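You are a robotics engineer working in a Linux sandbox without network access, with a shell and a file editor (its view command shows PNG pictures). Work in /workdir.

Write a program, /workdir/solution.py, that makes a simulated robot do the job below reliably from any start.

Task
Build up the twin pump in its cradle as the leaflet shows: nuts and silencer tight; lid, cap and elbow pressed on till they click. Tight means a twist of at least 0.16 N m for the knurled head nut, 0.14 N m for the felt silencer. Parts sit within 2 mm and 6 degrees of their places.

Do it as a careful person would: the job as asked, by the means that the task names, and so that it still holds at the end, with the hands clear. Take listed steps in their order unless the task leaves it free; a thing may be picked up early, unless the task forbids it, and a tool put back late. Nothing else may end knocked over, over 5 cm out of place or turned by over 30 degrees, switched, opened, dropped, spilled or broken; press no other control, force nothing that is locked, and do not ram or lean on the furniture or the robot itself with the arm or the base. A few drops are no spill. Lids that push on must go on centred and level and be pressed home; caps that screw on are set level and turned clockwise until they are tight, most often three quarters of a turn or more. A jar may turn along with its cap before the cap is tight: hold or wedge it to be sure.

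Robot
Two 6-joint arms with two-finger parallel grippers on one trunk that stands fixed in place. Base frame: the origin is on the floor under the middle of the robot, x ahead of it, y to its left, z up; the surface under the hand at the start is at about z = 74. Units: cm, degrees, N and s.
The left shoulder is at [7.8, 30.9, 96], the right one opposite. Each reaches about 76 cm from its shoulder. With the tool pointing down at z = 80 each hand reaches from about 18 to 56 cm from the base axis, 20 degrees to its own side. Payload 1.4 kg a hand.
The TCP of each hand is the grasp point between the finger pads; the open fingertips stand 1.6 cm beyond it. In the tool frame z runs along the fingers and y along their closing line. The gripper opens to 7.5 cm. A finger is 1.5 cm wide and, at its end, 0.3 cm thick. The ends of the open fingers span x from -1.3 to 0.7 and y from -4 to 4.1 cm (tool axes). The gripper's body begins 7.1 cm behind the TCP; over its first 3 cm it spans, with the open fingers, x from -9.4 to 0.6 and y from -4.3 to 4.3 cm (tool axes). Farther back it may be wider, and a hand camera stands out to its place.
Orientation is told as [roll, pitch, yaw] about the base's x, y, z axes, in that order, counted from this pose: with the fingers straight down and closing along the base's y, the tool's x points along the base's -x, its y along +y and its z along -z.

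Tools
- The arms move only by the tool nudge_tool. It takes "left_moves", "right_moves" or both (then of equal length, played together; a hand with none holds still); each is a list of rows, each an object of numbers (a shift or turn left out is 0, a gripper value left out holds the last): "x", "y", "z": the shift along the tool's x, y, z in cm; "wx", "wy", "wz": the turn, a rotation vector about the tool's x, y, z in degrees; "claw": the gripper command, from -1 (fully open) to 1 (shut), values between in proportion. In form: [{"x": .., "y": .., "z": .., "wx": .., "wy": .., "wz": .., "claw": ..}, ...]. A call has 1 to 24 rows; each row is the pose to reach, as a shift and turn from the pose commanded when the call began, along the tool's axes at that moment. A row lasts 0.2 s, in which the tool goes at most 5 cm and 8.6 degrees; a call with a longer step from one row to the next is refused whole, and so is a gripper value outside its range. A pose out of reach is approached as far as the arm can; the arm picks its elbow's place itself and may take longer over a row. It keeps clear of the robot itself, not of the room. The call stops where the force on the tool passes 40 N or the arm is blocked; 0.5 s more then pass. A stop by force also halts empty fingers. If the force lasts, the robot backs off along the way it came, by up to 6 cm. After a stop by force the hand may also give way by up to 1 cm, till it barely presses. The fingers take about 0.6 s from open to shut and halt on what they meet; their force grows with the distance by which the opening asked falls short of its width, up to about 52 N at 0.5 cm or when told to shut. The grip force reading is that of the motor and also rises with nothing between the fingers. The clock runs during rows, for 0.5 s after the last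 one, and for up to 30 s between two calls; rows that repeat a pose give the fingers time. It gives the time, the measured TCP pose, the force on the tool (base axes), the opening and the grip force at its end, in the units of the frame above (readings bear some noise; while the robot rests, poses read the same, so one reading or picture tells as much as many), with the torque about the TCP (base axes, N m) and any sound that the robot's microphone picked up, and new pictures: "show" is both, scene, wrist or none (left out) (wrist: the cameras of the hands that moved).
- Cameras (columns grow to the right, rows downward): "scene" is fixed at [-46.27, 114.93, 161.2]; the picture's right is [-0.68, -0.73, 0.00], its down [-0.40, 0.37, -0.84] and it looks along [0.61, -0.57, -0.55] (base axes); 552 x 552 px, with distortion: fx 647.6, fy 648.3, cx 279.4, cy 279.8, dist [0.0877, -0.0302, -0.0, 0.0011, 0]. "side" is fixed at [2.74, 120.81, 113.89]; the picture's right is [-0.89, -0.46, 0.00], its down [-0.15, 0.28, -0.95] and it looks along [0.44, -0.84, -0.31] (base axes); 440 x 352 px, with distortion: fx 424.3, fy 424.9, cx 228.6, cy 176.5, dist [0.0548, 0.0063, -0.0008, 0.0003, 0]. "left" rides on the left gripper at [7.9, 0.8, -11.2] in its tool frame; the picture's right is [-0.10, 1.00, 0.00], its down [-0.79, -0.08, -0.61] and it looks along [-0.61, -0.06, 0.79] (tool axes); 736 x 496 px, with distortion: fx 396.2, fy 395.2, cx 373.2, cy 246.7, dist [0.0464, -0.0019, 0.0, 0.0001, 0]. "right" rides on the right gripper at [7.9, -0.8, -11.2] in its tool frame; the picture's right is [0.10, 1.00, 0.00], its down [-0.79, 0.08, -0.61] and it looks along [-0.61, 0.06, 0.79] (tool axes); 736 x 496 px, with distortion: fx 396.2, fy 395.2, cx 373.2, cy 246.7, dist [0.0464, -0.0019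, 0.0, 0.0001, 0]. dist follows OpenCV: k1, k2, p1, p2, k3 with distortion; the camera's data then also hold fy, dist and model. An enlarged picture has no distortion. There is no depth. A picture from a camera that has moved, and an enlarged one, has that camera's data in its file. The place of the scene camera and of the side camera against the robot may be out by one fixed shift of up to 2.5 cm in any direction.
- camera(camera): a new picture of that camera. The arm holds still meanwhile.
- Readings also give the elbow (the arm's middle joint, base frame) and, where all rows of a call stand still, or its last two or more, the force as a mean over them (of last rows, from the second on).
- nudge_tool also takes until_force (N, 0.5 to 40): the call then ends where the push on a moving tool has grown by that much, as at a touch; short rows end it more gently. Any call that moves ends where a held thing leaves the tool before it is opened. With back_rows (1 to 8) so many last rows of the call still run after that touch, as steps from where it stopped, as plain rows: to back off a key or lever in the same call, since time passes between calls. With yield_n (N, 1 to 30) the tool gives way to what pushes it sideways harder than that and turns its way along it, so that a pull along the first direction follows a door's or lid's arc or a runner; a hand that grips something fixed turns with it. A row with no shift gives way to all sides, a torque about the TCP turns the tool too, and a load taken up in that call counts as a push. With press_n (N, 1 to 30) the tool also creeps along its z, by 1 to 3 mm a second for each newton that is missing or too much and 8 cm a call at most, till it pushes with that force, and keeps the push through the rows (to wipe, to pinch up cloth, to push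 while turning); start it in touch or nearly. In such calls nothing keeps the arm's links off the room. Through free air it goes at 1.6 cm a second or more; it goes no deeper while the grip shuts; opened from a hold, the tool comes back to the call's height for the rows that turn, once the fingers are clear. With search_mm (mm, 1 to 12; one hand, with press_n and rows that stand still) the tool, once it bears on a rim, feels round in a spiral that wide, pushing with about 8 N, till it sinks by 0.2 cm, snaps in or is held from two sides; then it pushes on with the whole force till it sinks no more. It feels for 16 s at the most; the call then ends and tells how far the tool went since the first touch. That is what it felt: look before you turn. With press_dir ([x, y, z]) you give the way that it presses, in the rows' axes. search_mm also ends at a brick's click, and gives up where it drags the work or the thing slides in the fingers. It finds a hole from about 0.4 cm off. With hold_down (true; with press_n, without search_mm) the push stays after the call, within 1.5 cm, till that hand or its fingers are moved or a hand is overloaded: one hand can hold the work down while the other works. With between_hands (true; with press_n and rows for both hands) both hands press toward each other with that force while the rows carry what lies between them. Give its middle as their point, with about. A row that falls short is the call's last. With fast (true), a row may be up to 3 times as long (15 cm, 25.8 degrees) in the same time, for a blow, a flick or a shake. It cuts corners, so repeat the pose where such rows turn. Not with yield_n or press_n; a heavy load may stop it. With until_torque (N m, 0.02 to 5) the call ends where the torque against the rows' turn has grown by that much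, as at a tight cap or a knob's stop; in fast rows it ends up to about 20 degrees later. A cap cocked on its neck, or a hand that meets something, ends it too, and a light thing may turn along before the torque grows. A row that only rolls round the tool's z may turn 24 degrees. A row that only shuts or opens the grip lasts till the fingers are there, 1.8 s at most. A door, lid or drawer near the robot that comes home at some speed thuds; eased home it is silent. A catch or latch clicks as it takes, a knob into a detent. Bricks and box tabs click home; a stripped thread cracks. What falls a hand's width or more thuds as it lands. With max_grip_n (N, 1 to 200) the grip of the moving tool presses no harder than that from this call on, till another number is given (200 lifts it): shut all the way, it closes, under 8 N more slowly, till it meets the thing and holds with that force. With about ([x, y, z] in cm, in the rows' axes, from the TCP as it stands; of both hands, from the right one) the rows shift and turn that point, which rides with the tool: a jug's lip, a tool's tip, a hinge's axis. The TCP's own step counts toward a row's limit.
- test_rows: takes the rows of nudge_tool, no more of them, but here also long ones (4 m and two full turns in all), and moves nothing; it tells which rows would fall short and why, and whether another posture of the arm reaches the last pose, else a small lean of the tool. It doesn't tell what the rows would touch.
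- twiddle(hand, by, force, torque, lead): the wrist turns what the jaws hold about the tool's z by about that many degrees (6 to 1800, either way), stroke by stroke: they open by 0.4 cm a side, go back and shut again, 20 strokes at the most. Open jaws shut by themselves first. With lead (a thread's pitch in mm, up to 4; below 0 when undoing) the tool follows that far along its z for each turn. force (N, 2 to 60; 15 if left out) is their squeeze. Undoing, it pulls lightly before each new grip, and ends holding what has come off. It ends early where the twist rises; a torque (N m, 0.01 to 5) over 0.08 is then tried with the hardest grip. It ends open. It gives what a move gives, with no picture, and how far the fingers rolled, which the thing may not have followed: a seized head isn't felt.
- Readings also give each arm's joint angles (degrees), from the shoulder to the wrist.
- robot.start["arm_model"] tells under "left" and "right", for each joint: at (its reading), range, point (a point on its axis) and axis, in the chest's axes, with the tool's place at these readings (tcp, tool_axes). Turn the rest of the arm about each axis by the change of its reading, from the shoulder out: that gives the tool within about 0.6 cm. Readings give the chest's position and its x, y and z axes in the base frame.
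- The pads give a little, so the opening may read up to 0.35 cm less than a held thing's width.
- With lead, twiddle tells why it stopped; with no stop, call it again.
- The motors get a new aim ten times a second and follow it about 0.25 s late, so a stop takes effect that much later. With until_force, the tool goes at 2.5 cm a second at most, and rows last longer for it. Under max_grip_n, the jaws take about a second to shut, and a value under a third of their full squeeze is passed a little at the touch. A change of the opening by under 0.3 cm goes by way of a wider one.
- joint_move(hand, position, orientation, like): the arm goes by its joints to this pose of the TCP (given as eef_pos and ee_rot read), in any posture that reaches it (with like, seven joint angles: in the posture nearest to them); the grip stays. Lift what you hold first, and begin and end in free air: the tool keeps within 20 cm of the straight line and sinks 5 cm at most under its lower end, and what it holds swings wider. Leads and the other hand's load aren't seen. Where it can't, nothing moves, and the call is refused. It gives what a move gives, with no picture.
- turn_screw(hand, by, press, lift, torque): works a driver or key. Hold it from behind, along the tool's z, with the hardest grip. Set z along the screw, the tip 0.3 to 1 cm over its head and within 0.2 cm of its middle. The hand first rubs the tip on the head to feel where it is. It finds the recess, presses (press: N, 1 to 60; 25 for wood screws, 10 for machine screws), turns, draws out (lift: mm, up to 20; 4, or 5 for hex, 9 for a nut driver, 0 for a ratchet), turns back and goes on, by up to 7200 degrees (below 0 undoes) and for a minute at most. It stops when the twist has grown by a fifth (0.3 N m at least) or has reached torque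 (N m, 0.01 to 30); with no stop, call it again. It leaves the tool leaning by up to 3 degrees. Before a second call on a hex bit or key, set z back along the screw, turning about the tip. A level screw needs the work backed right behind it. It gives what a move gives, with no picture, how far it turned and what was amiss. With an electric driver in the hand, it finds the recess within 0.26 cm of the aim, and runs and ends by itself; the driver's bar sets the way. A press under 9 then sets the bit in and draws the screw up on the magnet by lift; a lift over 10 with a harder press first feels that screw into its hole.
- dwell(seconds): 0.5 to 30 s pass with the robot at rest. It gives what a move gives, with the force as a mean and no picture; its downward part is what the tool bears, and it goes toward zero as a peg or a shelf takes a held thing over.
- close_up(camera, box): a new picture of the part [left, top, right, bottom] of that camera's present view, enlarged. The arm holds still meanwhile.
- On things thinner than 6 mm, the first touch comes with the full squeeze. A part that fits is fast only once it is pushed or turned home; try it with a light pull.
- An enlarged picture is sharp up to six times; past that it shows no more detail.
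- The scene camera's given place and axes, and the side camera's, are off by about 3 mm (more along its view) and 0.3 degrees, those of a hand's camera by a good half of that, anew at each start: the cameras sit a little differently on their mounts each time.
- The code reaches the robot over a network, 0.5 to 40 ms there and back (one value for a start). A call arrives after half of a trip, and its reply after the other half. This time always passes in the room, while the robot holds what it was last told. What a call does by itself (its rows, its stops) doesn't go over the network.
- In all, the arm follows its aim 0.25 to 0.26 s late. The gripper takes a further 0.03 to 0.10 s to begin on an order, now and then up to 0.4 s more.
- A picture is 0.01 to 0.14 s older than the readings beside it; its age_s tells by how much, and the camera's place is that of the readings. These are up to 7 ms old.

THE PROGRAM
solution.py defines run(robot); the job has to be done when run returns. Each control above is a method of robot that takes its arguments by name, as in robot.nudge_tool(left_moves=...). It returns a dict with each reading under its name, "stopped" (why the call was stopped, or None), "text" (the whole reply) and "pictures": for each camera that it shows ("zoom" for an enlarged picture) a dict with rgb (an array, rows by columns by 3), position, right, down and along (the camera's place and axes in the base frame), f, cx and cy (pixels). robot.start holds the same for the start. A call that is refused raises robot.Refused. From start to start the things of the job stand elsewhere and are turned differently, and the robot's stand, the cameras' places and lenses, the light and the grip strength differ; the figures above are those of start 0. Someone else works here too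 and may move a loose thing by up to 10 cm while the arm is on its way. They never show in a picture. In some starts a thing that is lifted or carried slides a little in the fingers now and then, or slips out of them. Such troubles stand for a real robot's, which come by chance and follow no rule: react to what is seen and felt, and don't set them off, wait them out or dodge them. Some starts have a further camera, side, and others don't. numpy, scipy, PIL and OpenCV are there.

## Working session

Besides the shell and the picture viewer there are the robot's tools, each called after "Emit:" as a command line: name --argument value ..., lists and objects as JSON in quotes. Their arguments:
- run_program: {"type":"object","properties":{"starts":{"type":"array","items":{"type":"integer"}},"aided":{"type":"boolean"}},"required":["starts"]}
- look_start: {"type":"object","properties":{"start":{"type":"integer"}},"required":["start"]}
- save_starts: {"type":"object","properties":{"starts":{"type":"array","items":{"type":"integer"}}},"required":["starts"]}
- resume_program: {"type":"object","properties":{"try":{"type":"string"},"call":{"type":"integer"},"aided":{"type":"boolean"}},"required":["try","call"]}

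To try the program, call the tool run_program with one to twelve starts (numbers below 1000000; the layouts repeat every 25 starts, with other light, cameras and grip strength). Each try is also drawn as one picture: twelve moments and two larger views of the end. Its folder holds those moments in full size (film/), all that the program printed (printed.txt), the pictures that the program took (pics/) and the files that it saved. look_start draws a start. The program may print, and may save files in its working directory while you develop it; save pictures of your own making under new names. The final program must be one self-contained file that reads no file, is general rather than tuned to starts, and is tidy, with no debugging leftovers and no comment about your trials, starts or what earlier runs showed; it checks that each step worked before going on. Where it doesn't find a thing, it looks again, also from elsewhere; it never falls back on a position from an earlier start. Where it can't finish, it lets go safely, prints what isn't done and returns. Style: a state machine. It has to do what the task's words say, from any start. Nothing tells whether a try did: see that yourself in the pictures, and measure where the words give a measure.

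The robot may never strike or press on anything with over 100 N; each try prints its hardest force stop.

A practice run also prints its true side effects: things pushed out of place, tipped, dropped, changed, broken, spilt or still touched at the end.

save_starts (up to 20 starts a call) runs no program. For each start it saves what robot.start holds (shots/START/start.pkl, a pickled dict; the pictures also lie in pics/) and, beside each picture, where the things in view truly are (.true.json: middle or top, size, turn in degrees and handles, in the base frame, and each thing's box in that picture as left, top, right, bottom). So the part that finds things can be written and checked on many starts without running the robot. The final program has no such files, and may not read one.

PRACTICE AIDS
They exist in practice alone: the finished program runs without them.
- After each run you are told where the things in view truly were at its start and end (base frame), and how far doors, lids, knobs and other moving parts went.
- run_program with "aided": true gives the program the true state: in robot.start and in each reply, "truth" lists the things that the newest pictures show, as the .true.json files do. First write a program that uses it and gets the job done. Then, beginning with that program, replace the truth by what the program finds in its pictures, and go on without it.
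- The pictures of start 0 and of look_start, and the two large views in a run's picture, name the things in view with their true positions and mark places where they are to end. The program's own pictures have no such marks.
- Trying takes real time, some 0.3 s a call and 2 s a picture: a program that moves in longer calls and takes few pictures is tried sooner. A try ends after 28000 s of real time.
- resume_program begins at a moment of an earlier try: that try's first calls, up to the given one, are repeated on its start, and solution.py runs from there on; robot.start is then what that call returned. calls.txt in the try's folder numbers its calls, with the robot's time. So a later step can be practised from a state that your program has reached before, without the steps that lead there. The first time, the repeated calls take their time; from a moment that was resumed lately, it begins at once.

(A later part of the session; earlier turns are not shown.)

```bash
cd /workdir && cat src/a_base.py src/b_vision.py
```

```text
"""Builds up the twin pump in its cradle with a two-armed robot.

Lengths are in cm and angles in degrees. Poses are 4 x 4 matrices.
"""
import contextlib
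import itertools

import cv2
import numpy as np
from scipy.sparse.csgraph import dijkstra
from scipy.spatial import ConvexHull
from scipy.spatial.transform import Rotation

cv2.setNumThreads(1)

TABLE = 74.0
BED = TABLE + 0.3
UP = np.array([0.0, 0.0, 1.0])
DOWNWARD = np.diag([-1.0, 1.0, -1.0])


# ---------------------------------------------------------------- geometry

def turn(vector):
    """Rotation matrix of a rotation vector."""
    return cv2.Rodrigues(np.radians(np.asarray(vector, float)))[0]


def turn_of(matrix):
    """Rotation vector of a rotation matrix."""
    return Rotation.from_matrix(matrix[:3, :3]).as_rotvec(degrees=True)


def pose(position=(0, 0, 0), rotation=None, yaw=0.0):
    out = np.eye(4)
    out[:3, :3] = turn([0, 0, yaw]) if rotation is None else rotation
    out[:3, 3] = position
    return out


def inverse(a):
    return pose(-a[:3, :3].T @ a[:3, 3], a[:3, :3].T)


def carry(a, points):
    return np.asarray(points, float) @ a[:3, :3].T + a[:3, 3]


def shifted(a, shift):
    return pose(a[:3, 3] + shift, a[:3, :3])


def swung(point, vector):
    """Pose of a turn about this point."""
    return pose(point - turn(vector) @ point, turn(vector))


def between(start, goal):
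    """Poses along a straight move, without its start."""
    shift, turned = goal[:3, 3] - start[:3, 3], turn_of(goal[:3, :3] @ start[:3, :3].T)
    shares = np.linspace(0, 1, int(max(norm(shift) / 0.6, norm(turned) / 3)) + 2)[1:]
    return np.array([pose(start[:3, 3] + share * shift, turn(share * turned) @ start[:3, :3]) for share in shares])


def step(six):
    """Pose of a small step: three shifts and a rotation vector."""
    return pose(six[:3], turn(six[3:]))


def step_of(a):
    return np.r_[a[:3, 3], turn_of(a)]


def adjoint(a):
    """Maps a small step in the frame that `a` describes to one in its parent frame."""
    out = np.zeros((6, 6))
    out[:3, :3] = out[3:, 3:] = a[:3, :3]
    out[:3, 3:] = np.radians(np.cross(a[:3, 3], a[:3, :3].T).T)
    return out


def spread(shift, angle):
    """Covariance of a small step."""
    return np.diag(np.r_[np.broadcast_to(shift, 3), np.broadcast_to(angle, 3)].astype(float) ** 2)


def unit(v):
    return v / np.maximum(np.linalg.norm(v, axis=-1, keepdims=True), 1e-9)


def norm(v):
    return float(np.linalg.norm(v))


def wrap(angle, period=360.0):
    return (angle + period / 2) % period - period / 2


def heading(v):
    return float(np.degrees(np.arctan2(v[1], v[0])))


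def yaw_of(a):
    return heading([a[0, 0] + a[1, 1], a[1, 0] - a[0, 1]])


def tilt_of(a):
    return float(np.degrees(np.arccos(np.clip(a[2, 2], -1, 1))))


def level_dir(angle):
    return np.array([np.cos(np.radians(angle)), np.sin(np.radians(angle)), 0.0])


def leaning(yaw, tilt):
    """Rotation of a tool that points down, turned by `yaw`, with its tips swung forward by `tilt`."""
    return turn([0, 0, yaw]) @ turn([0, -tilt, 0]) @ DOWNWARD

# ---------------------------------------------------------------- shapes and their fit to pictures

def outline(length, width, radius=0.0, centre=(0, 0), corners=6):
    """Counter-clockwise corner points of a rounded rectangle."""
    points = []
    for quarter, (sx, sy) in enumerate(((1, 1), (-1, 1), (-1, -1), (1, -1))):
        for angle in np.linspace(0, np.pi / 2, corners if radius else 1) + quarter * np.pi / 2:
            points.append([sx * (length / 2 - radius) + radius * np.cos(angle),
                           sy * (width / 2 - radius) + radius * np.sin(angle)])
    return np.array(points) + centre


def circle(radius, centre=(0, 0), corners=48):
    angles = np.arange(corners) * 2 * np.pi / corners
    return radius * np.c_[np.cos(angles), np.sin(angles)] + centre


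def at_height(points, z):
    return np.c_[points, np.full(len(points), float(z))]


class Solid:
    """A convex body."""

    def __init__(self, planes, corners):
        self.planes, self.corners = planes, corners
        self.low, self.high = corners.min(0), corners.max(0)
        self.centre = (self.low + self.high) / 2
        self.radius = np.linalg.norm(corners - self.centre, axis=1).max()


class Shape:
    """Edges that show in a picture, and convex solids that hide edges."""

    def __init__(self, spacing=0.25, contrast=1.0):
        self.spacing, self.contrast = spacing, contrast
        self.points, self.tangents = np.zeros((0, 3)), np.zeros((0, 3))
        self.posts, self.solids = [], []

    def line(self, corners, closed=False):
        corners = np.array(corners, float)
        if closed:
            corners = np.r_[corners, corners[:1]]
        run = np.r_[0, np.cumsum(np.linalg.norm(np.diff(corners, axis=0), axis=1))]
        count = max(int(run[-1] / self.spacing + 0.37), 14 if closed else 2)
        marks = (np.arange(count) + 0.5) * run[-1] / count

        def along(s):
            return np.stack([np.interp(s, run, c) for c in corners.T], 1)
        self.points = np.r_[self.points, along(marks)]
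        self.tangents = np.r_[self.tangents, unit(along(marks + 0.02) - along(marks - 0.02))]
        return self

    def loop(self, points, z):
        return self.line(at_height(points, z), closed=True)

    def ring(self, radius, z, centre=(0, 0)):
        return self.loop(circle(radius, centre), z)

    def post(self, radius, start, end):
        """A round bar, of which the two flanks show."""
        self.posts.append((radius, np.array(start, float), np.array(end, float)))
        return self

    def solid(self, corners):
        corners = np.array(corners, float)
        self.solids.append(Solid(np.unique(ConvexHull(corners).equations.round(4), axis=0), corners))
        return self

    def prism(self, points, low, high):
        return self.solid(np.r_[at_height(points, low), at_height(points, high)])

    def block(self, points, low, high):
        return self.prism(points, low, high).loop(points, low).loop(points, high)

    def column(self, radius, low, high, centre=(0, 0)):
        self.post(radius, (*centre, low), (*centre, high))
        return self.prism(circle(radius, centre, 20), low, high)

    def add(self, other, where=np.eye(4), edges=True):
        rotation, shift = where[:3, :3], where[:3, 3]
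        if edges:
            self.points = np.r_[self.points, carry(where, other.points)]
            self.tangents = np.r_[self.tangents, other.tangents @ rotation.T]
            self.posts += [(r, carry(where, a), carry(where, b)) for r, a, b in other.posts]
        for solid in other.solids:
            normals = solid.planes[:, :3] @ rotation.T
            self.solids.append(Solid(np.c_[normals, solid.planes[:, 3] - normals @ shift], carry(where, solid.corners)))
        return self

    def hides(self, eye, points, grow=-0.03):
        """Tells for each point whether a solid lies between it and the eye."""
        hidden = np.zeros(len(points), bool)
        rays = points - eye
        directions = unit(rays)
        for solid in self.solids:
            planes, offset = solid.planes, solid.centre - eye
            near = np.flatnonzero(~hidden & (offset @ offset - (directions @ offset) ** 2 < (solid.radius + 0.3) ** 2))
            if not len(near):
                continue
            rate = rays[near] @ planes[:, :3].T
            rate[np.abs(rate) < 1e-9] = 1e-9
            cross = (grow - planes[:, :3] @ eye - planes[:, 3]) / rate
            enter = np.where(rate < 0, cross, 0).max(1)
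            leave = np.where(rate > 0, cross, 1).min(1)
            hidden[near] = np.maximum(enter, 0) < np.minimum(leave, 1)
        return hidden

    def edges(self, eye):
        """Points and tangents of all edges as seen from the eye, hidden ones included."""
        points, tangents = [self.points], [self.tangents]
        for radius, start, end in self.posts:
            axis = unit(end - start)
            toward = eye - start - axis * ((eye - start) @ axis)
            ratio = min(radius / max(norm(toward), 1e-6), 1.0)
            toward = unit(toward)
            count = max(int(norm(end - start) / self.spacing + 0.37), 2)
            spine = start + np.outer((np.arange(count) + 0.5) / count, end - start)
            for side in (-1, 1):
                points.append(spine + radius * (ratio * toward + side * np.sqrt(1 - ratio ** 2) * np.cross(axis, toward)))
                tangents.append(np.tile(axis, (count, 1)))
        return np.concatenate(points), np.concatenate(tangents)

    def gaps(self, centres, radii, enough):
        """How far each ball is from the solids, at least; gaps wider than `enough` are not told apart."""
        flat = centres.reshape(-1, 3)
        radii = np.broadcast_to(radii, centres.shape[:-1]).ravel()
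        gaps = np.full(len(flat), float(enough))
        low, high = flat.T - radii - enough, flat.T + radii + enough
        lowest, highest = low.min(1), high.max(1)
        for solid in self.solids:
            if (lowest > solid.high).any() or (highest < solid.low).any():
                continue
            near = np.flatnonzero((low[2] < solid.high[2]) & (low[1] < solid.high[1]) & (high[1] > solid.low[1]))
            near = near[(low[0, near] < solid.high[0]) & (high[0, near] > solid.low[0])]
            outside = (flat[near] @ solid.planes[:, :3].T + solid.planes[:, 3]).max(1)
            beyond = np.maximum(np.maximum(solid.low - flat[near], flat[near] - solid.high), 0)
            outside = np.where(outside > 0, np.maximum(outside, np.linalg.norm(beyond, axis=1)), outside)
            gaps[near] = np.minimum(gaps[near], outside - radii[near])
        return gaps.reshape(centres.shape[:-1])


class View:
    """One picture with its lens."""

    BINS = 8

    def __init__(self, picture):
        self.rgb = np.ascontiguousarray(picture["rgb"], np.uint8)
        self.size = np.array(self.rgb.shape[1::-1])
        self.focal = np.array([picture["f"], picture.get("fy", picture["f"])], float)
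        self.centre = np.array([picture["cx"], picture["cy"]], float)
        self.dist = np.array(picture.get("dist", np.zeros(5)), float)
        self.stated = pose(picture["position"], Rotation.from_matrix(
            np.c_[picture["right"], picture["down"], picture["along"]]).as_matrix())
        self._slopes = self._distances = self._colours = None

    def project(self, points):
        depth = np.maximum(points[..., 2], 0.5)
        x, y = points[..., 0] / depth, points[..., 1] / depth
        if self.dist.any():
            k1, k2, p1, p2, _ = self.dist
            r2 = np.minimum(x * x + y * y, 3.0)
            gain = 1 + r2 * (k1 + k2 * r2) + 2 * (p2 * x + p1 * y)
            x, y = x * gain + p2 * r2, y * gain + p1 * r2
        return np.stack([x * self.focal[0] + self.centre[0], y * self.focal[1] + self.centre[1]], -1)

    def rays(self, pixels):
        flat = (np.asarray(pixels, float).reshape(-1, 1, 2) - self.centre) / self.focal
        flat = cv2.undistortPoints(flat, np.eye(3), self.dist)[:, 0]
        return np.c_[flat, np.ones(len(flat))]

    def holds(self, pixels, border=3):
        x, y = pixels[..., 0], pixels[..., 1]
        return (x > border) & (y > border) & (x < self.size[0] - 1 - border) & (y < self.size[1] - 1 - border)

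    def colours(self):
        """For each colour name, how well each pixel fits it, from 0 to 1."""
        if self._colours is None:
            red, green, blue = cv2.split(cv2.GaussianBlur(self.rgb.astype(np.float32), (0, 0), 0.9))
            light = (red + green + blue) / 3 + 6
            greens = np.array([(green - red) / 0.42, (green - blue) / 0.2]) / light
            greenish = greens.min(0)[::4, ::4] > 0.3
            if greenish.mean() > 0.25:
                greens /= np.median(greens[:, ::4, ::4][:, greenish], axis=1).clip(0.55, 1)[:, None, None]
            greenness = greens.min(0)
            level = light / self.mat_light(light, greenness > 0.55)
            warmth, redness = (np.minimum(red, green) - blue) / light, (red - green) / light

            def over(value, low, high):
                return np.clip((value - low) / (high - low), 0, 1)
            maps = {"mat": over(greenness, 0.35, 0.65) * over(level, 0.25, 0.45),
                    "red": over(redness, 0.35, 0.7) * over(warmth, 0.4, 0.25),
                    "copper": over(redness, 0.2, 0.4) * over(warmth, 0.15, 0.3),
                    "yellow": over(warmth, 0.15, 0.4) * over(redness, 0.6, 0.4) * over(redness, -0.15, -0.03),
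                    "blue": over((blue - np.maximum(red, green)) / light, 0.12, 0.35)}
            maps["plain"] = 1 - np.max(list(maps.values()), 0)
            maps["dark"] = np.maximum(maps["plain"] * over(level, 1.3, 0.9), over(level, 0.7, 0.5))
            maps["light"] = maps["plain"] * over(level, 0.9, 1.3)
            maps["paper"] = over(level, 1.1, 1.5) * over((red - blue) / light, -0.12, -0.04)
            self._colours = maps
        return self._colours

    def mat_light(self, light, mat):
        """How bright the mat is about each pixel, so that things in the shade keep their colours."""
        usual = np.median(light[mat]) if mat.mean() > 0.03 else 75.0
        total, weight = (cv2.GaussianBlur(values[::4, ::4].astype(np.float32), (0, 0), 7) for values in (light * mat, mat))
        return cv2.resize(((total + 0.05 * usual) / (weight + 0.05)).clip(0.55 * usual, usual), tuple(self.size.tolist()))

    def colour(self, name, pixels):
        """How well these pixels fit a colour, or miss it if its name begins with "not"."""
        cells = np.rint(pixels.clip(0, self.size - 1)).astype(int)
        values = self.colours()[name.split()[-1]][cells[..., 1], cells[..., 0]]
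        return 1 - values if name.startswith("not") else values

    def slopes(self):
        """Colour gradients along the columns and the rows, scaled so that 1 is a faint edge."""
        if self._slopes is None:
            light = cv2.GaussianBlur(np.sqrt(self.rgb.astype(np.float32) + 12), (0, 0), 0.9)
            mixed = cv2.transform(light, np.array([[.58, .58, .58], [1.2, -1.2, 0], [.6, .6, -1.2]], np.float32))
            gx, gy = (cv2.Sobel(mixed, cv2.CV_32F, *order, scale=0.125) for order in ((1, 0), (0, 1)))
            grain = np.median(np.linalg.norm(gx[::4, ::4], axis=2))
            scale = 1 / max(0.045, 2.5 * grain)
            self._slopes = gx * scale, gy * scale
        return self._slopes

    def distances(self):
        """For each edge direction, the distance to the nearest edge of that direction, at half size."""
        if self._distances is None:
            gx, gy = self.slopes()
            xx, yy, xy = (gx * gx).sum(2), (gy * gy).sum(2), (gx * gy).sum(2)
            angle = 0.5 * np.arctan2(2 * xy, xx - yy)
            strength = np.sqrt(np.hypot(2 * xy, xx - yy)) * 100
            found = cv2.Canny(*((strength * f(angle)).clip(-3e4, 3e4).astype(np.int16) for f in (np.cos, np.sin)),
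                              110, 200, L2gradient=True)
            rows, columns = np.nonzero(found)
            bins = angle[rows, columns] * self.BINS / np.pi
            maps = []
            for k in range(self.BINS):
                free = np.ones((self.size[::-1] + 1) // 2, np.uint8)
                alike = np.abs(wrap(bins - k, self.BINS)) < 0.9
                free[rows[alike] // 2, columns[alike] // 2] = 0
                maps.append(np.minimum(cv2.distanceTransform(free, cv2.DIST_L2, 3) * 2, 255).astype(np.uint8))
            self._distances = np.array(maps)
        return self._distances

    def peaks(self, pixels, normals, reach, contrast=1.0, count=4):
        """The nearest strong edges along each normal: their offsets and their weights."""
        offsets = np.arange(-reach, reach + 1, dtype=np.float32)
        grid = (pixels[:, None] + offsets[None, :, None] * normals[:, None]).astype(np.float32)
        tangent = (normals[:, None, ::-1] * [1.5, -1.5]).astype(np.float32)
        gx, gy = (sum(cv2.remap(g, grid + k * tangent, None, cv2.INTER_LINEAR) for k in (-1, 0, 1)) / 3
                  for g in self.slopes())
        nx, ny = normals[:, 0, None, None], normals[:, 1, None, None]
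        power = np.sqrt(((gx * nx + gy * ny) ** 2).sum(2))
        aside = np.sqrt(((gy * nx - gx * ny) ** 2).sum(2))
        left, middle, right = power[:, :-2], power[:, 1:-1], power[:, 2:]
        clean = np.maximum(middle - 1.6 * aside[:, 1:-1], 0)
        weight = ((middle > left) & (middle >= right)) * clean ** 2 / (clean ** 2 + 1.5 * contrast ** 2)
        weight *= 0.6 + 0.4 * middle / (middle.max(1, keepdims=True) + 1e-6)
        place = offsets[1:-1] + 0.5 * (right - left) / np.maximum(2 * middle - left - right, 1e-6)
        best = np.argsort(-weight * np.exp(-(offsets[1:-1] / reach) ** 2), axis=1)[:, :count]
        return np.take_along_axis(place.clip(-reach, reach), best, 1), np.take_along_axis(weight, best, 1)


class Fit:
    """The pose of a shape in a camera's frame, from the edges in one picture.

    `guess` is the expected pose and `doubt` its covariance, as a step in the shape's frame.
    `cover` holds solids, in the camera's frame, that may hide the shape.
    """

    def __init__(self, view, shape, guess, doubt, cover=None):
        self.view, self.shape, self.cover = view, shape, cover
        self.guess, self.doubt = guess, doubt
        self.pose, self.info = guess, np.zeros((6, 6))
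        self.score, self.count, self.rank = 0.0, 0, -9.0
        self.measured = np.zeros(6)

    def visible(self, where):
        eye = inverse(where)[:3, 3]
        points, tangents = self.shape.edges(eye)
        seen = carry(where, points)
        keep = np.flatnonzero((seen[:, 2] > 2) & self.view.holds(self.view.project(seen)))
        keep = keep[~self.shape.hides(eye, points[keep])]
        if self.cover is not None:
            keep = keep[~self.cover.hides(np.zeros(3), seen[keep], 0.06)]
        return points[keep], tangents[keep]

    def linearise(self, where, points, tangents):
        """Pixels of the edge points, their normals, and how the pixels move with a step."""
        seen = carry(where, points)
        pixels = self.view.project(seen)
        by_shift = np.stack([(self.view.project(seen + 0.01 * axis) - pixels) / 0.01 for axis in where[:3, :3].T], 2)
        by_turn = np.radians(np.cross(points[:, None], by_shift))
        normals = unit(np.einsum("nij,nj->ni", by_shift, tangents))[:, ::-1] * [1, -1]
        return pixels, normals, np.concatenate([by_shift, by_turn], 2)

    def search(self, keep=3, tries=1500):
        """Scatters poses over the doubt and returns those that lie best on the picture's edges."""
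        points, tangents = self.visible(self.guess)
        if len(points) < 12:
            return []
        random = np.random.default_rng(0)
        some = random.permutation(len(points))[:160]
        points, tangents = points[some], tangents[some]
        _, normals, moves = self.linearise(self.guess, points, tangents)
        root = np.linalg.cholesky(self.doubt)
        _, gains, axes = np.linalg.svd((moves @ root).reshape(-1, 6) / np.sqrt(len(points)), full_matrices=False)
        maps = self.view.distances()
        bins = np.rint(np.arctan2(normals[:, 1], normals[:, 0]) * View.BINS / np.pi).astype(int) % View.BINS
        draws = np.r_[np.zeros((1, 6)), random.normal(size=(tries, 6)) * 1.2]
        blur = max(gains[0] * 0.5, 4.0)
        while True:
            steps = draws @ axes @ root.T
            moved = points @ Rotation.from_rotvec(steps[:, 3:], degrees=True).as_matrix().transpose(0, 2, 1)
            pixels = self.view.project(carry(self.guess, moved + steps[:, None, :3]))
            cell = (pixels.clip(0, self.view.size - 1) / 2).astype(int)
            miss = np.where(self.view.holds(pixels), maps[bins, cell[..., 1], cell[..., 0]] / blur, 0.8)
            cost = np.minimum(miss, 1).mean(1) + 0.003 * (draws ** 2).sum(1)
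            order = np.argsort(cost)
            if blur <= 4.0:
                break
            blur = max(blur * 0.55, 4.0)
            parents = draws[order[:40]]
            jitter = random.normal(size=(tries // 2, 6)) * np.minimum(0.6 * blur / gains, 0.5)
            draws = np.r_[parents, parents[np.arange(tries // 2) % 40] + jitter]
        chosen = []
        for k in order[:200]:
            if len(chosen) < keep and all(norm((draws[k] - draws[j]) * gains) > 5 for j in chosen):
                chosen.append(k)
        return [self.guess @ step(steps[k]) for k in chosen]

    def refine(self, where, blurs=(4.0, 2.2, 1.2)):
        """Pulls the edges onto the picture from this pose, and keeps the result if it is the best so far."""
        stiffness = np.linalg.inv(self.doubt)
        points, tangents = self.visible(where)
        for blur in blurs:
            if blur == blurs[-1]:
                points, tangents = self.visible(where)
            if len(points) < 12:
                return self
            pixels, normals, moves = self.linearise(where, points, tangents)
            rows = np.einsum("ni,nij->nj", normals, moves)
            places, weights = self.view.peaks(pixels, normals, int(3 * blur + 3), self.shape.contrast)
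            offset, change = step_of(inverse(self.guess) @ where), np.zeros(6)
            for _ in range(6):
                miss = places - (rows @ change)[:, None]
                match = weights * np.exp(-0.5 * (miss / blur) ** 2)
                share = match / (match.sum(1, keepdims=True) + 0.15)
                scale = min(1.0, 60 / len(points)) / blur ** 2
                info = scale * rows.T @ (rows * share.sum(1)[:, None])
                pull = scale * rows.T @ (share * places).sum(1)
                change = np.linalg.solve(info + stiffness, pull - stiffness @ offset)
            where = where @ step(change)
        score = float(np.minimum(match.max(1) / 0.6, 1).mean())
        total = offset + change
        rank = score * len(points) / (len(points) + 15) - 0.003 * total @ stiffness @ total
        if rank > self.rank:
            self.pose, self.info, self.score, self.count, self.rank = where, info, score, len(points), rank
            self.measured = pull + info @ offset
        return self

    def run(self, keep=3, tries=1500):
        self.refine(self.guess)
        for start in self.search(keep, tries) if keep else ():
            self.refine(start)
        return self.temper() if self.count else self

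    def temper(self):
        """Allows for small errors of the shape's own measures, which tell most on its distance."""
        eye = inverse(self.pose)[:3, 3]
        points = self.visible(self.pose)[0]
        if len(points):
            size = max(np.sqrt(points.var(0).sum()), 0.5)
            ray = np.r_[eye - points.mean(0), 0, 0, 0] * 0.01 / size
            damping = np.linalg.inv(np.eye(6) + self.info @ (np.outer(ray, ray) + spread(0.005, 0.3 / size)))
            self.info, self.measured = damping @ self.info, damping @ self.measured
            self.pose = self.guess @ step(self.left @ self.measured)
        return self

    @property
    def left(self):
        """The covariance of the fitted pose."""
        return np.linalg.inv(self.info + np.linalg.inv(self.doubt))

    @property
    def offset(self):
        return step_of(inverse(self.guess) @ self.pose)




class Paint:
    """The colours of a thing: groups of points in its frame, each with the colour that should show there.

    A group may hold several sets of points; each of its points then needs the colour in one set only.
    """

    def __init__(self, *groups):
        self.groups = [(name, np.array(sets, float), enough) for name, enough, *sets in groups]

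    def match(self, view, poses, hidden=None, count=None):
        """For poses in the camera's frame: how well the worst group fits, and the share of points in view."""
        worst, shown = np.ones(len(poses)), np.ones(len(poses))
        for name, sets, enough in self.groups[:count]:
            alive = np.flatnonzero(worst > 0.3)
            points = sets @ poses[alive, None, :3, :3].transpose(0, 1, 3, 2) + poses[alive, None, None, :3, 3]
            pixels = view.project(points)
            seen = view.holds(pixels) & (points[..., 2] > 3)
            if hidden is not None:
                cells = pixels.clip(0, view.size - 1).astype(int)
                seen &= ~hidden[cells[..., 1], cells[..., 0]]
            values, seen = view.colour(name, pixels).max(1), seen.all(1)
            mean = ((values * seen).sum(1) + 0.27) / (seen.sum(1) + 0.3)
            worst[alive] = np.minimum(worst[alive], np.minimum(mean / enough, 1) * (0.85 + 0.15 * mean))
            shown[alive] = np.minimum(shown[alive], seen.mean(1))
        return worst, shown
```

```bash
cd /workdir && cat src/c_parts.py src/c_parts_kinds.py
```

```text
# ---------------------------------------------------------------- the hand, the pump and its parts

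def camera_mount(side):
    """The hand camera's pose in the tool frame, as built."""
    mirror = 1 if side == "left" else -1
    axes = [[-0.0985 * mirror, 0.9951, 0], [-0.7874, -0.078 * mirror, -0.6116], [-0.6085, -0.0608 * mirror, 0.7912]]
    return pose([7.9, 0.8 * mirror, -11.25], Rotation.from_matrix(np.transpose(axes)).as_matrix())


def hand_balls(side, width):
    """Centres and radii of balls that fill the hand, in the tool frame. The fingers' ends come first."""
    balls = []
    for z, back, thick in ((1.3, -0.8, 0.32), (0.7, -1.3, 0.42), (0.0, -1.8, 0.53), (-0.8, -2.4, 0.65),
                           (-1.7, -3.1, 0.9), (-2.7, -3.9, 1.3), (-3.9, -4.9, 1.8), (-5.4, -7.8, 2.4)):
        radius = thick / 2
        for x in np.linspace(0.65 - radius, back + radius, int((0.65 - back - thick) / max(radius, 0.45)) + 2):
            balls += [(x, sign * (width / 2 + radius), z, radius + 0.02 * (1.3 - z)) for sign in (-1, 1)]
    reach = max(4.4, width / 2 + 2.6) - 1.1
    balls += [(x, y, -7.9, 1.6) for x in np.linspace(-8.3, 0.1, 5) for y in np.linspace(-reach, reach, 5)]
    balls += [(-4.4, 0, z, 3.5) for z in (-11, -14, -17, -20)] + [(-8.2, 0, -10.5, 2.2)]
    camera = camera_mount(side) @ [0, 0, -1.2, 1]
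    balls += [(*np.interp(k, [0, 7], [0, 1]) * (camera[:3] - [-1, 0, -13]) + [-1, 0, -13], 1.0) for k in range(7)]
    balls.append((*camera[:3], 1.75))
    balls = np.array(balls)
    return balls[:, :3], balls[:, 3]


def hand_cover(width):
    """The solids of the hand that stand in its camera's view, in the tool frame."""
    shape = Shape()
    finger = np.array([(0.6, 0, 1.55), (-0.8, 0, 1.4), (0.6, 0.33, 1.55), (-0.8, 0.33, 1.4), (0.72, 0, -6),
                       (0.72, 2.4, -5.4), (-4.8, 0, -3.8), (-7.8, 0, -5.6), (-7.8, 2.4, -5.6)]) + [0, width / 2, 0]
    shape.solid(finger[:7].tolist() + [(-4.8, width / 2 + 2.0, -5.6)]).solid(finger[4:])
    shape.solid((finger[:7] * [1, -1, 1]).tolist() + [(-4.8, -width / 2 - 2.0, -5.6)]).solid(finger[4:] * [1, -1, 1])
    return shape.prism(outline(10.6, 11 + 0.4 * width, 0, (-4.1, 0)), -10, -6.4)


def finger_shape(side, width):
    """The edges of the fingers and their carriages, in the tool frame."""
    mirror, half = 1 if side == "left" else -1, width / 2
    shape = Shape()
    for sign in (-1, 1):
        back = (-4.743, 0.096, -3.788) if sign < 0 and half > 3 else (-3.553, 0.064, -2.256)
        for corners in ([(0.587, 0.296, 1.379), (0.649, 0.722, -1.274)], [(0.649, 0.722, -1.274), (0.719, 2.325, -5.353)],
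                        [(0.437, -0.012, 1.479), (-0.777, -0.012, 1.32)], [(-0.777, -0.012, 1.32), back],
                        [(0.587, 0.03, 1.479), (0.587, 0.15, 1.479)], [(0.587, 0.15, 1.479), (0.587, 0.27, 1.479)]):
            shape.line((np.array(corners) + [0, half, 0]) * [1, sign * mirror, 1])
    shape.line([(1.145, mirror * (-half - 0.4), -6.574), (1.145, mirror * (-half - 2.0), -6.574)])
    return shape.line([(1.119, mirror * max(half - 3.1, 0.5 - half), -6.756), (1.119, mirror * (half - 0.6), -6.756)])


def leaflet_shape():
    corners = [(0, -21, 1.0), (0, 21, 1.0), (14.9, 21, 27.0), (14.9, -21, 27.0)]
    shape = Shape(0.8)
    for k in range(4):
        shape.line([corners[k - 1], corners[k]])
    return shape.solid(corners + [(x, y, 0) for x in (0, 22) for y in (-21, 21)])



PLAN = outline(8.8, 5.6, 1.02)
BANKS, STUDS = (6.0, -6.0), (3.4, -3.4)


def pump_shape():
    """The bare pump in its cradle. The origin is at the height BED; the capacitor's cup lies toward +x."""
    shape = Shape(0.3).prism(outline(12.4, 22), -0.3, 0.77).loop(outline(12.4, 22), 0.77)
    shape.solid([(x, y, z) for x, z in circle(4.3, (0, 5.6), 16) for y in (-9.6, 9.6)])
    for y in BANKS:
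        shape.prism(PLAN + [0, y], 10.1, 10.7).loop(PLAN + [0, y], 10.7).ring(1.87, 10.7, (0, y))
        shape.prism(circle(2.18, (0, y), 20), 12.3, 13.0)
        shape.ring(2.184, 12.99, (0, y)).ring(1.93, 13.25, (0, y)).ring(0.387, 13.615, (0, y))
        for x in STUDS:
            shape.column(0.294, 11.0, 17.9, (x, y)).prism(circle(0.16, (x, y), 8), 17.9, 18.3).ring(0.164, 18.32, (x, y))
            shape.ring(0.462, 0.98, (np.sign(x) * 5.2, np.sign(y) * 10.0))
            shape.loop(outline(2.6, 2.58, 0, (np.sign(x) * 4.13, y)), 1.7)
    shape.post(1.822, (6, 0, 7.4), (6, 0, 10.06)).prism(circle(1.82, (6, 0), 20), 7.2, 9.85)
    shape.ring(1.822, 10.06, (6, 0)).ring(1.57, 9.85, (6, 0))
    shape.prism(outline(3.4, 4.0, 0, (-4.5, 0)), 7.0, 9.5).prism(outline(2.87, 3.43, 0, (-4.5, 0)), 9.0, 10.09)
    shape.loop(outline(2.87, 3.43, 0, (-4.5, 0)), 10.09).loop(outline(1.034, 2.416, 0, (-4.5, 0)), 10.37)
    for y in (-0.8, 0, 0.8):
        shape.ring(0.223, 10.51, (-4.5, y))
    return shape


def capacitor_shape():
    shape = Shape(0.2).column(1.5, 0, 6.35).ring(1.5, 0.05).ring(1.41, 6.35).ring(1.2, 6.39)
    return shape.ring(1.51, 2.92).ring(1.51, 4.3)


def lid_shape():
    top = outline(3.4, 4.0, 0.15)
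    return Shape(0.2, 7.0).prism(top, 0, 1.08).loop(top, 1.08).loop(outline(3.4, 4.0, 0.4), 0)


def cap_shape():
    return Shape(0.15).column(1.775, 0, 1.88).ring(1.775, 0).ring(1.76, 1.88)


def sleeve_shape():
    return Shape(0.25).column(2.5, 0, 3.2).ring(2.5, 0).ring(2.47, 3.2).ring(2.35, 3.2)


def plate_shape():
    shape = Shape(0.25).block(PLAN, 0, 0.98)
    for sign in (-1, 1):
        shape.ring(0.33, 0.98, (3.4 * sign, 0)).ring(0.33, 0.98, (0, 1.1 * sign))
        shape.post(0.19, (sign, 0, 1.1), (sign, 0, 1.45))
    return shape


def reed_shape():
    shape = Shape(0.15).block(outline(3.41, 1.2, 0.31), 0, 0.77).loop(outline(0.8, 2.81, 0.39), 0.19)
    return shape.prism(outline(0.9, 2.9, 0.4, corners=3), 0, 0.15).ring(0.25, 0.77, (1, 0)).ring(0.25, 0.77, (-1, 0))


def gasket_shape():
    shape = Shape(0.25).loop(PLAN, 0).loop(PLAN, 0.29).loop(outline(4.76, 3.57, 0.4), 0.29)
    for sign in (-1, 1):
        shape.prism(PLAN[PLAN[:, 0] * sign > 0].tolist() + [(2.38 * sign, 2.8), (2.38 * sign, -2.8)], 0, 0.29)
        shape.prism(outline(6, 1.0, 0, (0, 2.3 * sign)), 0, 0.29).ring(0.36, 0.29, (3.4 * sign, 0))
    return shape


def head_shape():
    """A cylinder head; its brass port lies toward -y."""
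    shape = Shape(0.25).block(PLAN, 0, 2.19).ring(0.333, 2.19, (3.4, 0)).ring(0.333, 2.19, (-3.4, 0))
    return shape.ring(0.78, 2.2, (0, -1.6)).ring(0.76, 2.2, (0, 1.2))


def nut_shape():
    shape = Shape(0.12).column(1.04, 0.42, 1.4).ring(1.04, 0.42).ring(1.02, 1.4).ring(0.322, 1.4)
    return shape.prism(circle(0.75, corners=10), 0, 0.42)


def elbow_shape():
    """The push-in elbow; its collar points toward -y."""
    def hoop(radius, y, corners=48):
        return np.insert(circle(radius, (0, 2.02), corners), 1, y, axis=1)
    shape = Shape(0.12).block(outline(1.556, 1.556, 0.21), 0.73, 2.73).column(0.49, 0, 0.73)
    for x, y in outline(1.45, 1.45):
        shape.line([(x, y, 0.85), (x, y, 2.6)])
    shape.post(0.67, (0, -0.78, 2.02), (0, -1.86, 2.02)).post(0.74, (0, -1.86, 2.02), (0, -2.12, 2.02))
    shape.line(hoop(0.74, -1.86), True).line(hoop(0.74, -2.12), True).line(hoop(0.39, -2.12), True)
    return shape.solid(np.r_[hoop(0.74, -1.86, 16), hoop(0.74, -2.12, 16)]).solid(
        np.r_[hoop(0.67, -0.6, 16), hoop(0.67, -1.86, 16)])


def silencer_shape():
    shape = Shape(0.15).column(1.6, 2.48, 5.2).column(0.81, 0.7, 2.38).column(0.49, 0, 0.7)
    shape.ring(1.5, 2.38).ring(1.625, 4.99).ring(1.1, 5.6).ring(0.285, 5.6).ring(0.49, 0)
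    return shape.solid(np.r_[at_height(circle(1.6, corners=20), 5.2), at_height(circle(1.3, corners=20), 5.6)])


def pipe_shape():
    """The link pipe, which runs along y. The origin is midway between the ends of its legs."""
    shape = Shape(0.2).post(0.465, (0, -3.4, 3.55), (0, 3.4, 3.55))
    shape.solid([(x, y, z) for x, z in circle(0.465, (0, 3.55), 12) for y in (-4.4, 4.4)])
    for sign in (-1, 1):
        shape.column(0.465, 0, 2.55, (0, 4.4 * sign)).ring(0.465, 0, (0, 4.4 * sign))
        bend = [(0, sign * y, z) for y, z in circle(1.0, (3.4, 2.55), 12)[:4]]
        for start, end in zip(bend, bend[1:]):
            shape.post(0.465, start, end)
    return shape


def holder_shape():
    """The bar that holds the pipe, and the pipe's bores in it, on the table."""
    shape = Shape(0.3).block(outline(3.2, 20, 0.2, corners=3), 0, 1.16)
    for y in (-8.4, -4.4, 4.4, 8.4):
        shape.ring(0.555, 1.16, (0, y))
    return shape


def dots(z, *points):
    """Points at one height, each with its mirror images about both axes."""
    return at_height(np.unique([(sx * x, sy * y) for x, y in points for sx in (-1, 1) for sy in (-1, 1)], axis=0), z)


def hoop(radius, z, centre=(0, 0), count=12):
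    return at_height(circle(radius, centre, count), z)


def surroundings(points, height, colour="mat", enough=0.85):
    """The paint group that asks for this colour all round a thing."""
    return colour, enough, at_height(points[:, :2], 0), at_height(points[:, :2], height)


class Kind:
    """One kind of part.

    period: the turn after which it looks the same, 0 if it is round.
    grips: for each closing line, its yaw against the part's y, the part's width along it, its middle,
        and how far above the part's foot the fingertips stay.
    lead: how far above its seat it first meets the pump.
    fastening: what makes it fast, if anything: "click" or "screw".
    rests: the heights over the table at which it may lie.
    rim: the height of the edge behind which a finger can rake it in; None if it would fall over.
    holes: x, y and radius of the holes in its top that take a fingertip's corner.
    """

    LEAN = 0.25

    def __init__(self, name, shape, paint, period, grips, lead, fastening=None, rests=(0.0,), rim=None, holes=()):
        self.name, self.shape, self.paint, self.period = name, shape, paint, period
        self.grips, self.lead, self.fastening, self.rests = grips, lead, fastening, rests
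        self.rim, self.holes = rim, holes
        self.upright, self.fallen = self, []
        corners = np.concatenate([solid.corners for solid in shape.solids])
        self.hull = corners[ConvexHull(corners).vertices]
        self.height = corners[:, 2].max()
        self.radius = np.linalg.norm(corners[:, :2], axis=1).max()
        self.inner = -ConvexHull(corners[:, :2]).equations[:, 2].max()
        low, high = corners.min(0), corners.max(0)
        lattice = np.array(list(itertools.product(*(np.linspace(a, b, int((b - a) / 1.6) + 2) for a, b in zip(low, high)))))
        radial = np.linalg.norm(lattice[:, :2], axis=1, keepdims=True)
        self.bulk = np.c_[lattice[:, :2] * np.minimum(self.radius / np.maximum(radial, 1e-6), 1), lattice[:, 2]]

    def alike(self, where):
        """All poses in which the part lies as it does in this one."""
        return np.array([where @ pose(yaw=yaw) for yaw in np.arange(0, 360, self.period or 15)])

    def extent(self, direction, starts=np.zeros(2)):
        """How far the part's outline lies from these points, in a level direction of its own frame."""
        planes = ConvexHull(self.hull[:, :2]).equations
        planes = planes[planes[:, :2] @ direction[:2] > 0.05]
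        return ((-planes[:, 2] - starts @ planes[:, :2].T) / (planes[:, :2] @ direction[:2])).min(-1)

    def grasps(self, tilts):
        """The ways to hold the part with the tool leaning by these angles about its closing line."""
        found = []
        for (yaw, width, middle, floor), tilt in itertools.product(self.grips, tilts):
            for way in (0, 180) if self.period == 360 else (0,):
                rotation = leaning(yaw + way, tilt)
                nip = rotation @ [0.55 * np.clip(tilt / 25, -1, 1), 0, 1.5]
                tool = pose([-nip[0], middle - nip[1], floor - lowest_tip(pose(rotation=rotation))], rotation)
                found.append(Grasp(inverse(tool), width, tilt, self.height - floor))
        return found


class Fallen(Kind):
    """A kind of part that lies with its own direction `down` toward the table.

    `lie` is its pose in the frame in which it lies. That frame has its origin under the part's point `middle`, where
    the fingers shut on it along its direction `closing`, reaching `reach` past that point.
    """

    LEAN = 2.0

    def __init__(self, kind, colours, down, middle, closing, width, reach):
        up = -unit(np.array(down, float))
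        ahead = unit(np.cross(closing, up))
        lie = pose(rotation=np.array([ahead, np.cross(up, ahead), up])) @ pose(-np.array(middle))
        height = -carry(lie, kind.hull)[:, 2].min()
        self.lie = shifted(lie, height * UP)
        self.squared = swung(height * UP, [-np.degrees(np.arcsin(up @ closing)), 0, 0])
        shape = Shape(kind.shape.spacing).add(kind.shape, self.lie)
        super().__init__(kind.name, shape, None, 360, [(0, width, 0, height - reach)], kind.lead)
        around = np.array([way * (self.extent(way) + 0.7) for way in map(level_dir, range(0, 360, 30))])
        self.paint = Paint(*((name, enough, *carry(self.lie, np.array(sets))) for name, enough, *sets in colours),
                           surroundings(around, self.height, enough=0.7))
        self.upright = kind

    def grasps(self, tilts):
        return [Grasp(grasp.hold @ self.squared, grasp.width, grasp.tilt, grasp.depth) for grasp in super().grasps(tilts)]

    def righted(self, grasp):
        """The same grasp, as one of the upright part."""
        hold = grasp.hold @ self.lie
        tilt = np.degrees(np.arctan2(-hold[0, 2], -hold[2, 2]))
        return Grasp(hold, grasp.width, round(tilt), self.upright.height - lowest_tip(inverse(hold)))


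def lowest_tip(tools, width=0.0):
    """The height of the lowest corner of the fingers' ends."""
    corners = np.array([(x, y * (width / 2 + 0.3), z, 1) for x, z in ((0.6, 1.5), (-0.8, 1.35)) for y in (-1, 1)])
    return (tools[..., 2, :] @ corners.T).min(-1)


def finger_ends(width):
    """Points along the edges of the fingers' ends, in the tool frame."""
    loops = [np.array([(0.63, 0.6 * outer, -0.4), (0.6, 0.3 * outer, 1.5), (0.6, 0, 1.5), (0.6, 0.3 * outer, 1.5),
                       (-0.8, 0.3 * outer, 1.35), (-2.1, 0.6 * outer, -0.4)]) for outer in (0, 1)]
    points = np.concatenate([np.linspace(a, b, int(norm(b - a) / 0.07) + 1) for loop in loops for a, b in zip(loop, loop[1:])])
    return np.r_[points + [0, width / 2, 0], points * [1, -1, 1] - [0, width / 2, 0]]


class Grasp:
    """A way to hold a part: `hold` is the part's pose in the tool frame, `depth` how far the fingers reach down it.

    With `sway`, the tool comes at the part leaning toward one finger, and the part squares up as the fingers shut.
    """

    def __init__(self, hold, width, tilt, depth, play=1.5, sway=0.0):
        self.hold, self.width, self.tilt, self.depth, self.sway = hold, width, tilt, depth, sway
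        self.wide, self.loose = min(width + play, 7.5), width + 0.6
        self.aside = swung(np.array([0, 0, 1.3]), [sway, 0, 0])

    def swayed(self, sway):
        return Grasp(self.hold, self.width, self.tilt, self.depth, sway=sway)

    def tool(self, where):
        """The tool's pose at the part, with the fingertips no lower than the table lets them be."""
        tools = pose(UP * np.radians(abs(self.sway)) * (self.wide / 2 - 0.4)) @ where @ inverse(self.hold) @ self.aside
        tools[..., 2, 3] += np.maximum(TABLE - 0.1 - lowest_tip(tools, self.width), 0)
        return tools


class Part:
    """A part that has been seen. `rank` tells how well, `belief` how often, less the times that it failed to show."""

    SURE = 4

    def __init__(self, kind, where, rest=0.0):
        self.kind, self.pose, self.rest = kind, where, rest
        self.rank, self.belief = 0.0, 1

    def clashes(self, other):
        least = max(self.kind.inner + other.kind.inner, self.kind.radius * (self.kind is other.kind), 2.3)
        return norm((self.place - other.place)[:2]) < least

    def confirm(self, sighting):
        """Takes in another sighting of the part. Its pose turns no more than the part's symmetry asks for."""
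        self.belief = min(self.belief + 1, self.SURE)
        if sighting.rank > self.rank:
            turned = wrap(yaw_of(sighting.pose) - yaw_of(self.pose))
            self.kind, self.rest, self.rank = sighting.kind, sighting.rest, sighting.rank
            self.pose = sighting.pose @ pose(yaw=wrap(turned, self.kind.period or 1e-6) - turned)

    @property
    def place(self):
        return self.pose[:3, 3]

    @property
    def level(self):
        """Its pose, set flat on what it rests on."""
        return pose([*self.place[:2], TABLE + self.rest], yaw=yaw_of(self.pose))

    @property
    def fixture(self):
        """The holder or the stand that it rests on, if any."""
        return {PIPE: HOLDER, GASKET: STAND}.get(self.kind) if self.rest else None

    def body(self):
        """Its solids together with those of its fixture."""
        return Shape().add(self.kind.shape).add(self.fixture or Shape(), pose(-self.rest * UP))


AROUND_PLAN = dots(0, (5.1, 0), (5.1, 1.6), (3.6, 3.5), (1.8, 3.5), (0, 3.5))
HEAD_FACE = dots(2.2, (2.4, 0), (3.7, 1.9), (2.0, 2.2), (2.5, 1.0))
STUD_HOLES = [(x, 0, 0.33) for x in STUDS]
HEAD_HOLES = [(0, -1.6, 0.5), (0, 1.2, 0.5)] + STUD_HOLES
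BRASS_PORT = ("yellow", 0.45, hoop(0.62, 2.15, (0, -1.6), 8), hoop(0.35, 2.1, (0, -1.6), 8), hoop(0.8, 2.2, (0, -1.6), 8))

CAPACITOR = Kind("capacitor", capacitor_shape(),
                 Paint(("dark", 0.75, hoop(0.7, 6.4)), ("not dark", 0.6, hoop(1.3, 6.35), hoop(1.5, 5.5)),
                       surroundings(circle(2.1, corners=12), 6.3)),
                 0, [(0, 3.0, 0, 3.6)], 2.22)
LID = Kind("lid", lid_shape(),
           Paint(("yellow", 0.9, dots(1.08, (0, 0), (1.2, 1.5), (1.3, 0), (0, 1.6))),
                 surroundings(dots(0, (2.2, 0), (2.2, 1.4), (1.1, 2.5), (0, 2.5)), 1.08, "not yellow")),
           180, [(0, 4.0, 0, 0.45), (90, 3.4, 0, 0.45)], 0.5, "click", rim=1.08)
CAP = Kind("cap", cap_shape(),
           Paint(("plain", 0.85, np.r_[hoop(0.6, 1.9), hoop(1.35, 1.9)]), ("dark", 0.5, hoop(1.35, 1.9)),
                 surroundings(circle(2.4, corners=12), 1.9)),
           0, [(0, 3.55, 0, 0.4)], 1.48, "click", rim=1.88)
SLEEVE = Kind("sleeve", sleeve_shape(),
              Paint(("plain", 0.7, hoop(2.4, 3.2, count=16), hoop(2.35, 2.0, count=16)),
                    surroundings(circle(3.1, corners=16), 3.2)),
              0, [(0, 5.0, 0, 1.0)], 2.6, rim=3.2, holes=[(0, 0, 2.3)])
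PLATE = Kind("valve plate", plate_shape(),
             Paint(("light", 0.85, dots(0.98, (2.3, 0), (3.7, 1.9), (2.0, 2.2), (0.7, 2.1))),
                   ("not yellow", 0.95, dots(0.98, (0.6, 1.6), (0, 2.2), (0, 1.0))), surroundings(AROUND_PLAN, 0.98)),
             180, [(0, 5.6, 0, 0.15)], 4.36, rim=0.98, holes=STUD_HOLES)
REED = Kind("reed valve", reed_shape(),
            Paint(("blue", 0.75, dots(0.77, (0, 0), (0.45, 0.2), (1.45, 0.2))),
                  surroundings(dots(0, (2.3, 0), (1.4, 1.2)), 0.77, "not blue")),
            180, [(90, 3.41, 0, 0.08), (0, 1.2, 0, 0.24)], 0.72, rim=0.77)
GASKET = Kind("gasket", gasket_shape(),
              Paint(("red", 0.85, dots(0.29, (0, 2.3), (1.8, 2.3), (3.4, 1.7), (3.4, 0.9))),
                    ("not red", 0.9, dots(0.29, (1.5, 1.0), (0, 0))), surroundings(AROUND_PLAN, 0.29, "not red")),
              180, [(0, 5.6, 0, -0.4)], 3.42, rests=(1.7, 0.0), rim=0.29)
BLACK_HEAD = Kind("black head", head_shape(),
                  Paint(("dark", 0.85, HEAD_FACE), BRASS_PORT, surroundings(AROUND_PLAN, 2.19)),
                  360, [(0, 5.6, 0, 0.6)], 3.12, rim=2.19, holes=HEAD_HOLES)
SILVER_HEAD = Kind("silver head", head_shape(),
                   Paint(("light", 0.8, HEAD_FACE), BRASS_PORT, surroundings(AROUND_PLAN, 2.19)),
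                   360, [(0, 5.6, 0, 0.6)], 3.12, rim=2.19, holes=HEAD_HOLES)
NUT = Kind("nut", nut_shape(),
           Paint(("plain", 0.8, hoop(0.68, 1.4, count=8)), surroundings(circle(1.6, corners=10), 1.4)),
           0, [(0, 2.06, 0, 0.35)], 1.02, "screw", rim=1.4, holes=[(0, 0, 0.32)])
ELBOW = Kind("elbow", elbow_shape(),
             Paint(("yellow", 0.7, dots(2.73, (0.4, 0.4), (0, 0))),
                   ("blue", 0.45, *([(x, y, z) for x, z in circle(0.7, (0, 2.02), 8)[1:4]] for y in (-1.8, -2.0, -2.2))),
                   surroundings(dots(0, (1.4, 0), (1.3, 1.3)), 2.73, "not yellow")),
             360, [(90, 1.556, 0, 1.1), (0, 2.9, -0.67, 1.1)], 0.73, "click")
SILENCER = Kind("silencer", silencer_shape(),
                Paint(("paper", 0.8, hoop(0.7, 5.6, count=8)), ("dark", 0.7, hoop(1.45, 5.4)),
                      surroundings(circle(2.2, corners=12), 5.4, "not dark", 0.55)),
                0, [(0, 3.22, 0, 3.2)], 0.72, "screw")
PIPE = Kind("pipe", pipe_shape(),
            Paint(("copper", 0.75, dots(3.6, (0, 0), (0, 1.2), (0, 2.4), (0, 3.6))),
                  ("not copper", 0.9, dots(3.6, (0, 5.6), (1.1, 0), (1.1, 1.8)))),
            180, [(90, 0.93, 0, 2.3)], 0.86, rests=(0.3,))
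KINDS = (GASKET, PIPE, BLACK_HEAD, SILVER_HEAD, PLATE, LID, SILENCER, CAPACITOR, SLEEVE, ELBOW, REED, CAP, NUT)

ELBOW_COLOURS = (("yellow", 0.6, np.r_[dots(1.15, (0.4, 0.4)), dots(2.3, (0.4, 0.4))]),
                 ("blue", 0.45, *([(x, y, z)] for x, z in circle(0.65, (0, 2.02), 8) for y in (-1.85, -2.1))),
                 ("not yellow", 0.5, [(0, -1.4, 2.02), (0, -1.8, 2.02), (0, 0, 0.2)]))
ELBOW.fallen = [Fallen(ELBOW, ELBOW_COLOURS, *way) for side in (-1, 1) for way in (
    ((side, 0, 0), (0, -0.67, 2.02), (0, 1, 0), 2.9, 0.68), ((0.29 * side, -0.62, -0.73), (0, 0, 1.8), (1, 0, 0), 1.556, 0.55))]
ELBOW.fallen.append(Fallen(ELBOW, ELBOW_COLOURS, (0, 1, 0), (0, 0, 1.8), (1, 0, 0), 1.556, 0.45))
SILENCER.fallen = [Fallen(SILENCER, [("plain", 0.75, np.r_[hoop(1.0, 3.1, count=6), hoop(1.0, 4.6, count=6)]),
                                     ("dark", 0.55, np.r_[hoop(1.3, 3.1, count=6), hoop(1.3, 4.6, count=6)]),
                                     ("plain", 0.7, np.r_[hoop(0.4, 1.0, count=4), dots(0.3, (0, 0))])],
                          (1, 0, 0), (0, 0, 3.8), (0, 1, 0), 3.22, 0.9)]
CAPACITOR.fallen = [Fallen(CAPACITOR, [("not mat", 0.9, np.concatenate([hoop(1.0, z, count=6) for z in (0.6, 3.2, 5.8)]))],
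                           (1, 0, 0), (0, 0, 4.3), (0, 1, 0), 3.0, 0.9)]
NUT.fallen = [Fallen(NUT, [("plain", 0.8, np.r_[hoop(0.7, 0.9, count=8), dots(0.2, (0.3, 0.3))])],
                     (1, 0, 0), (0, 0, 0.9), (0, 1, 0), 2.06, 0.6)]

CRADLE_PAINT = Paint(("copper", 0.4, dots(0.77, (5.8, 0), (5.8, 3), (5.8, 8.5), (4, 10.5), (1.5, 10.5))),
                     ("not mat", 0.9, dots(10.7, (0, 6), (3, 4.5), (3, 7.5), (0, 0))),
                     ("not copper", 0.95, dots(0, (7.5, 0), (7.5, 5), (7.5, 10), (0, 12.3), (4, 12.3))))
STAND_PAINT = Paint(("not mat", 0.7, AROUND_PLAN - UP))
LEAFLET_RIM = np.array([(0, y, 1.0) for y in range(-20, 21, 4)] + [(14.9, y, 27.0) for y in range(-20, 21, 4)]
                       + [(14.9 * k / 8, y, 1 + 26 * k / 8) for k in range(1, 8) for y in (-21, 21)])
TRUNK = Shape().prism(outline(24.5, 87, 0, (4.2, 0)), 79.3, 86.2)
LEAFLET, HOLDER = leaflet_shape(), holder_shape()
STAND = Shape().prism(outline(12.4, 9.4), 0, 0.7).prism(outline(1.2, 3.6, 0, (2.8, 0)), 0, 1.65).prism(
    outline(1.2, 3.6, 0, (-2.8, 0)), 0, 1.65)
```

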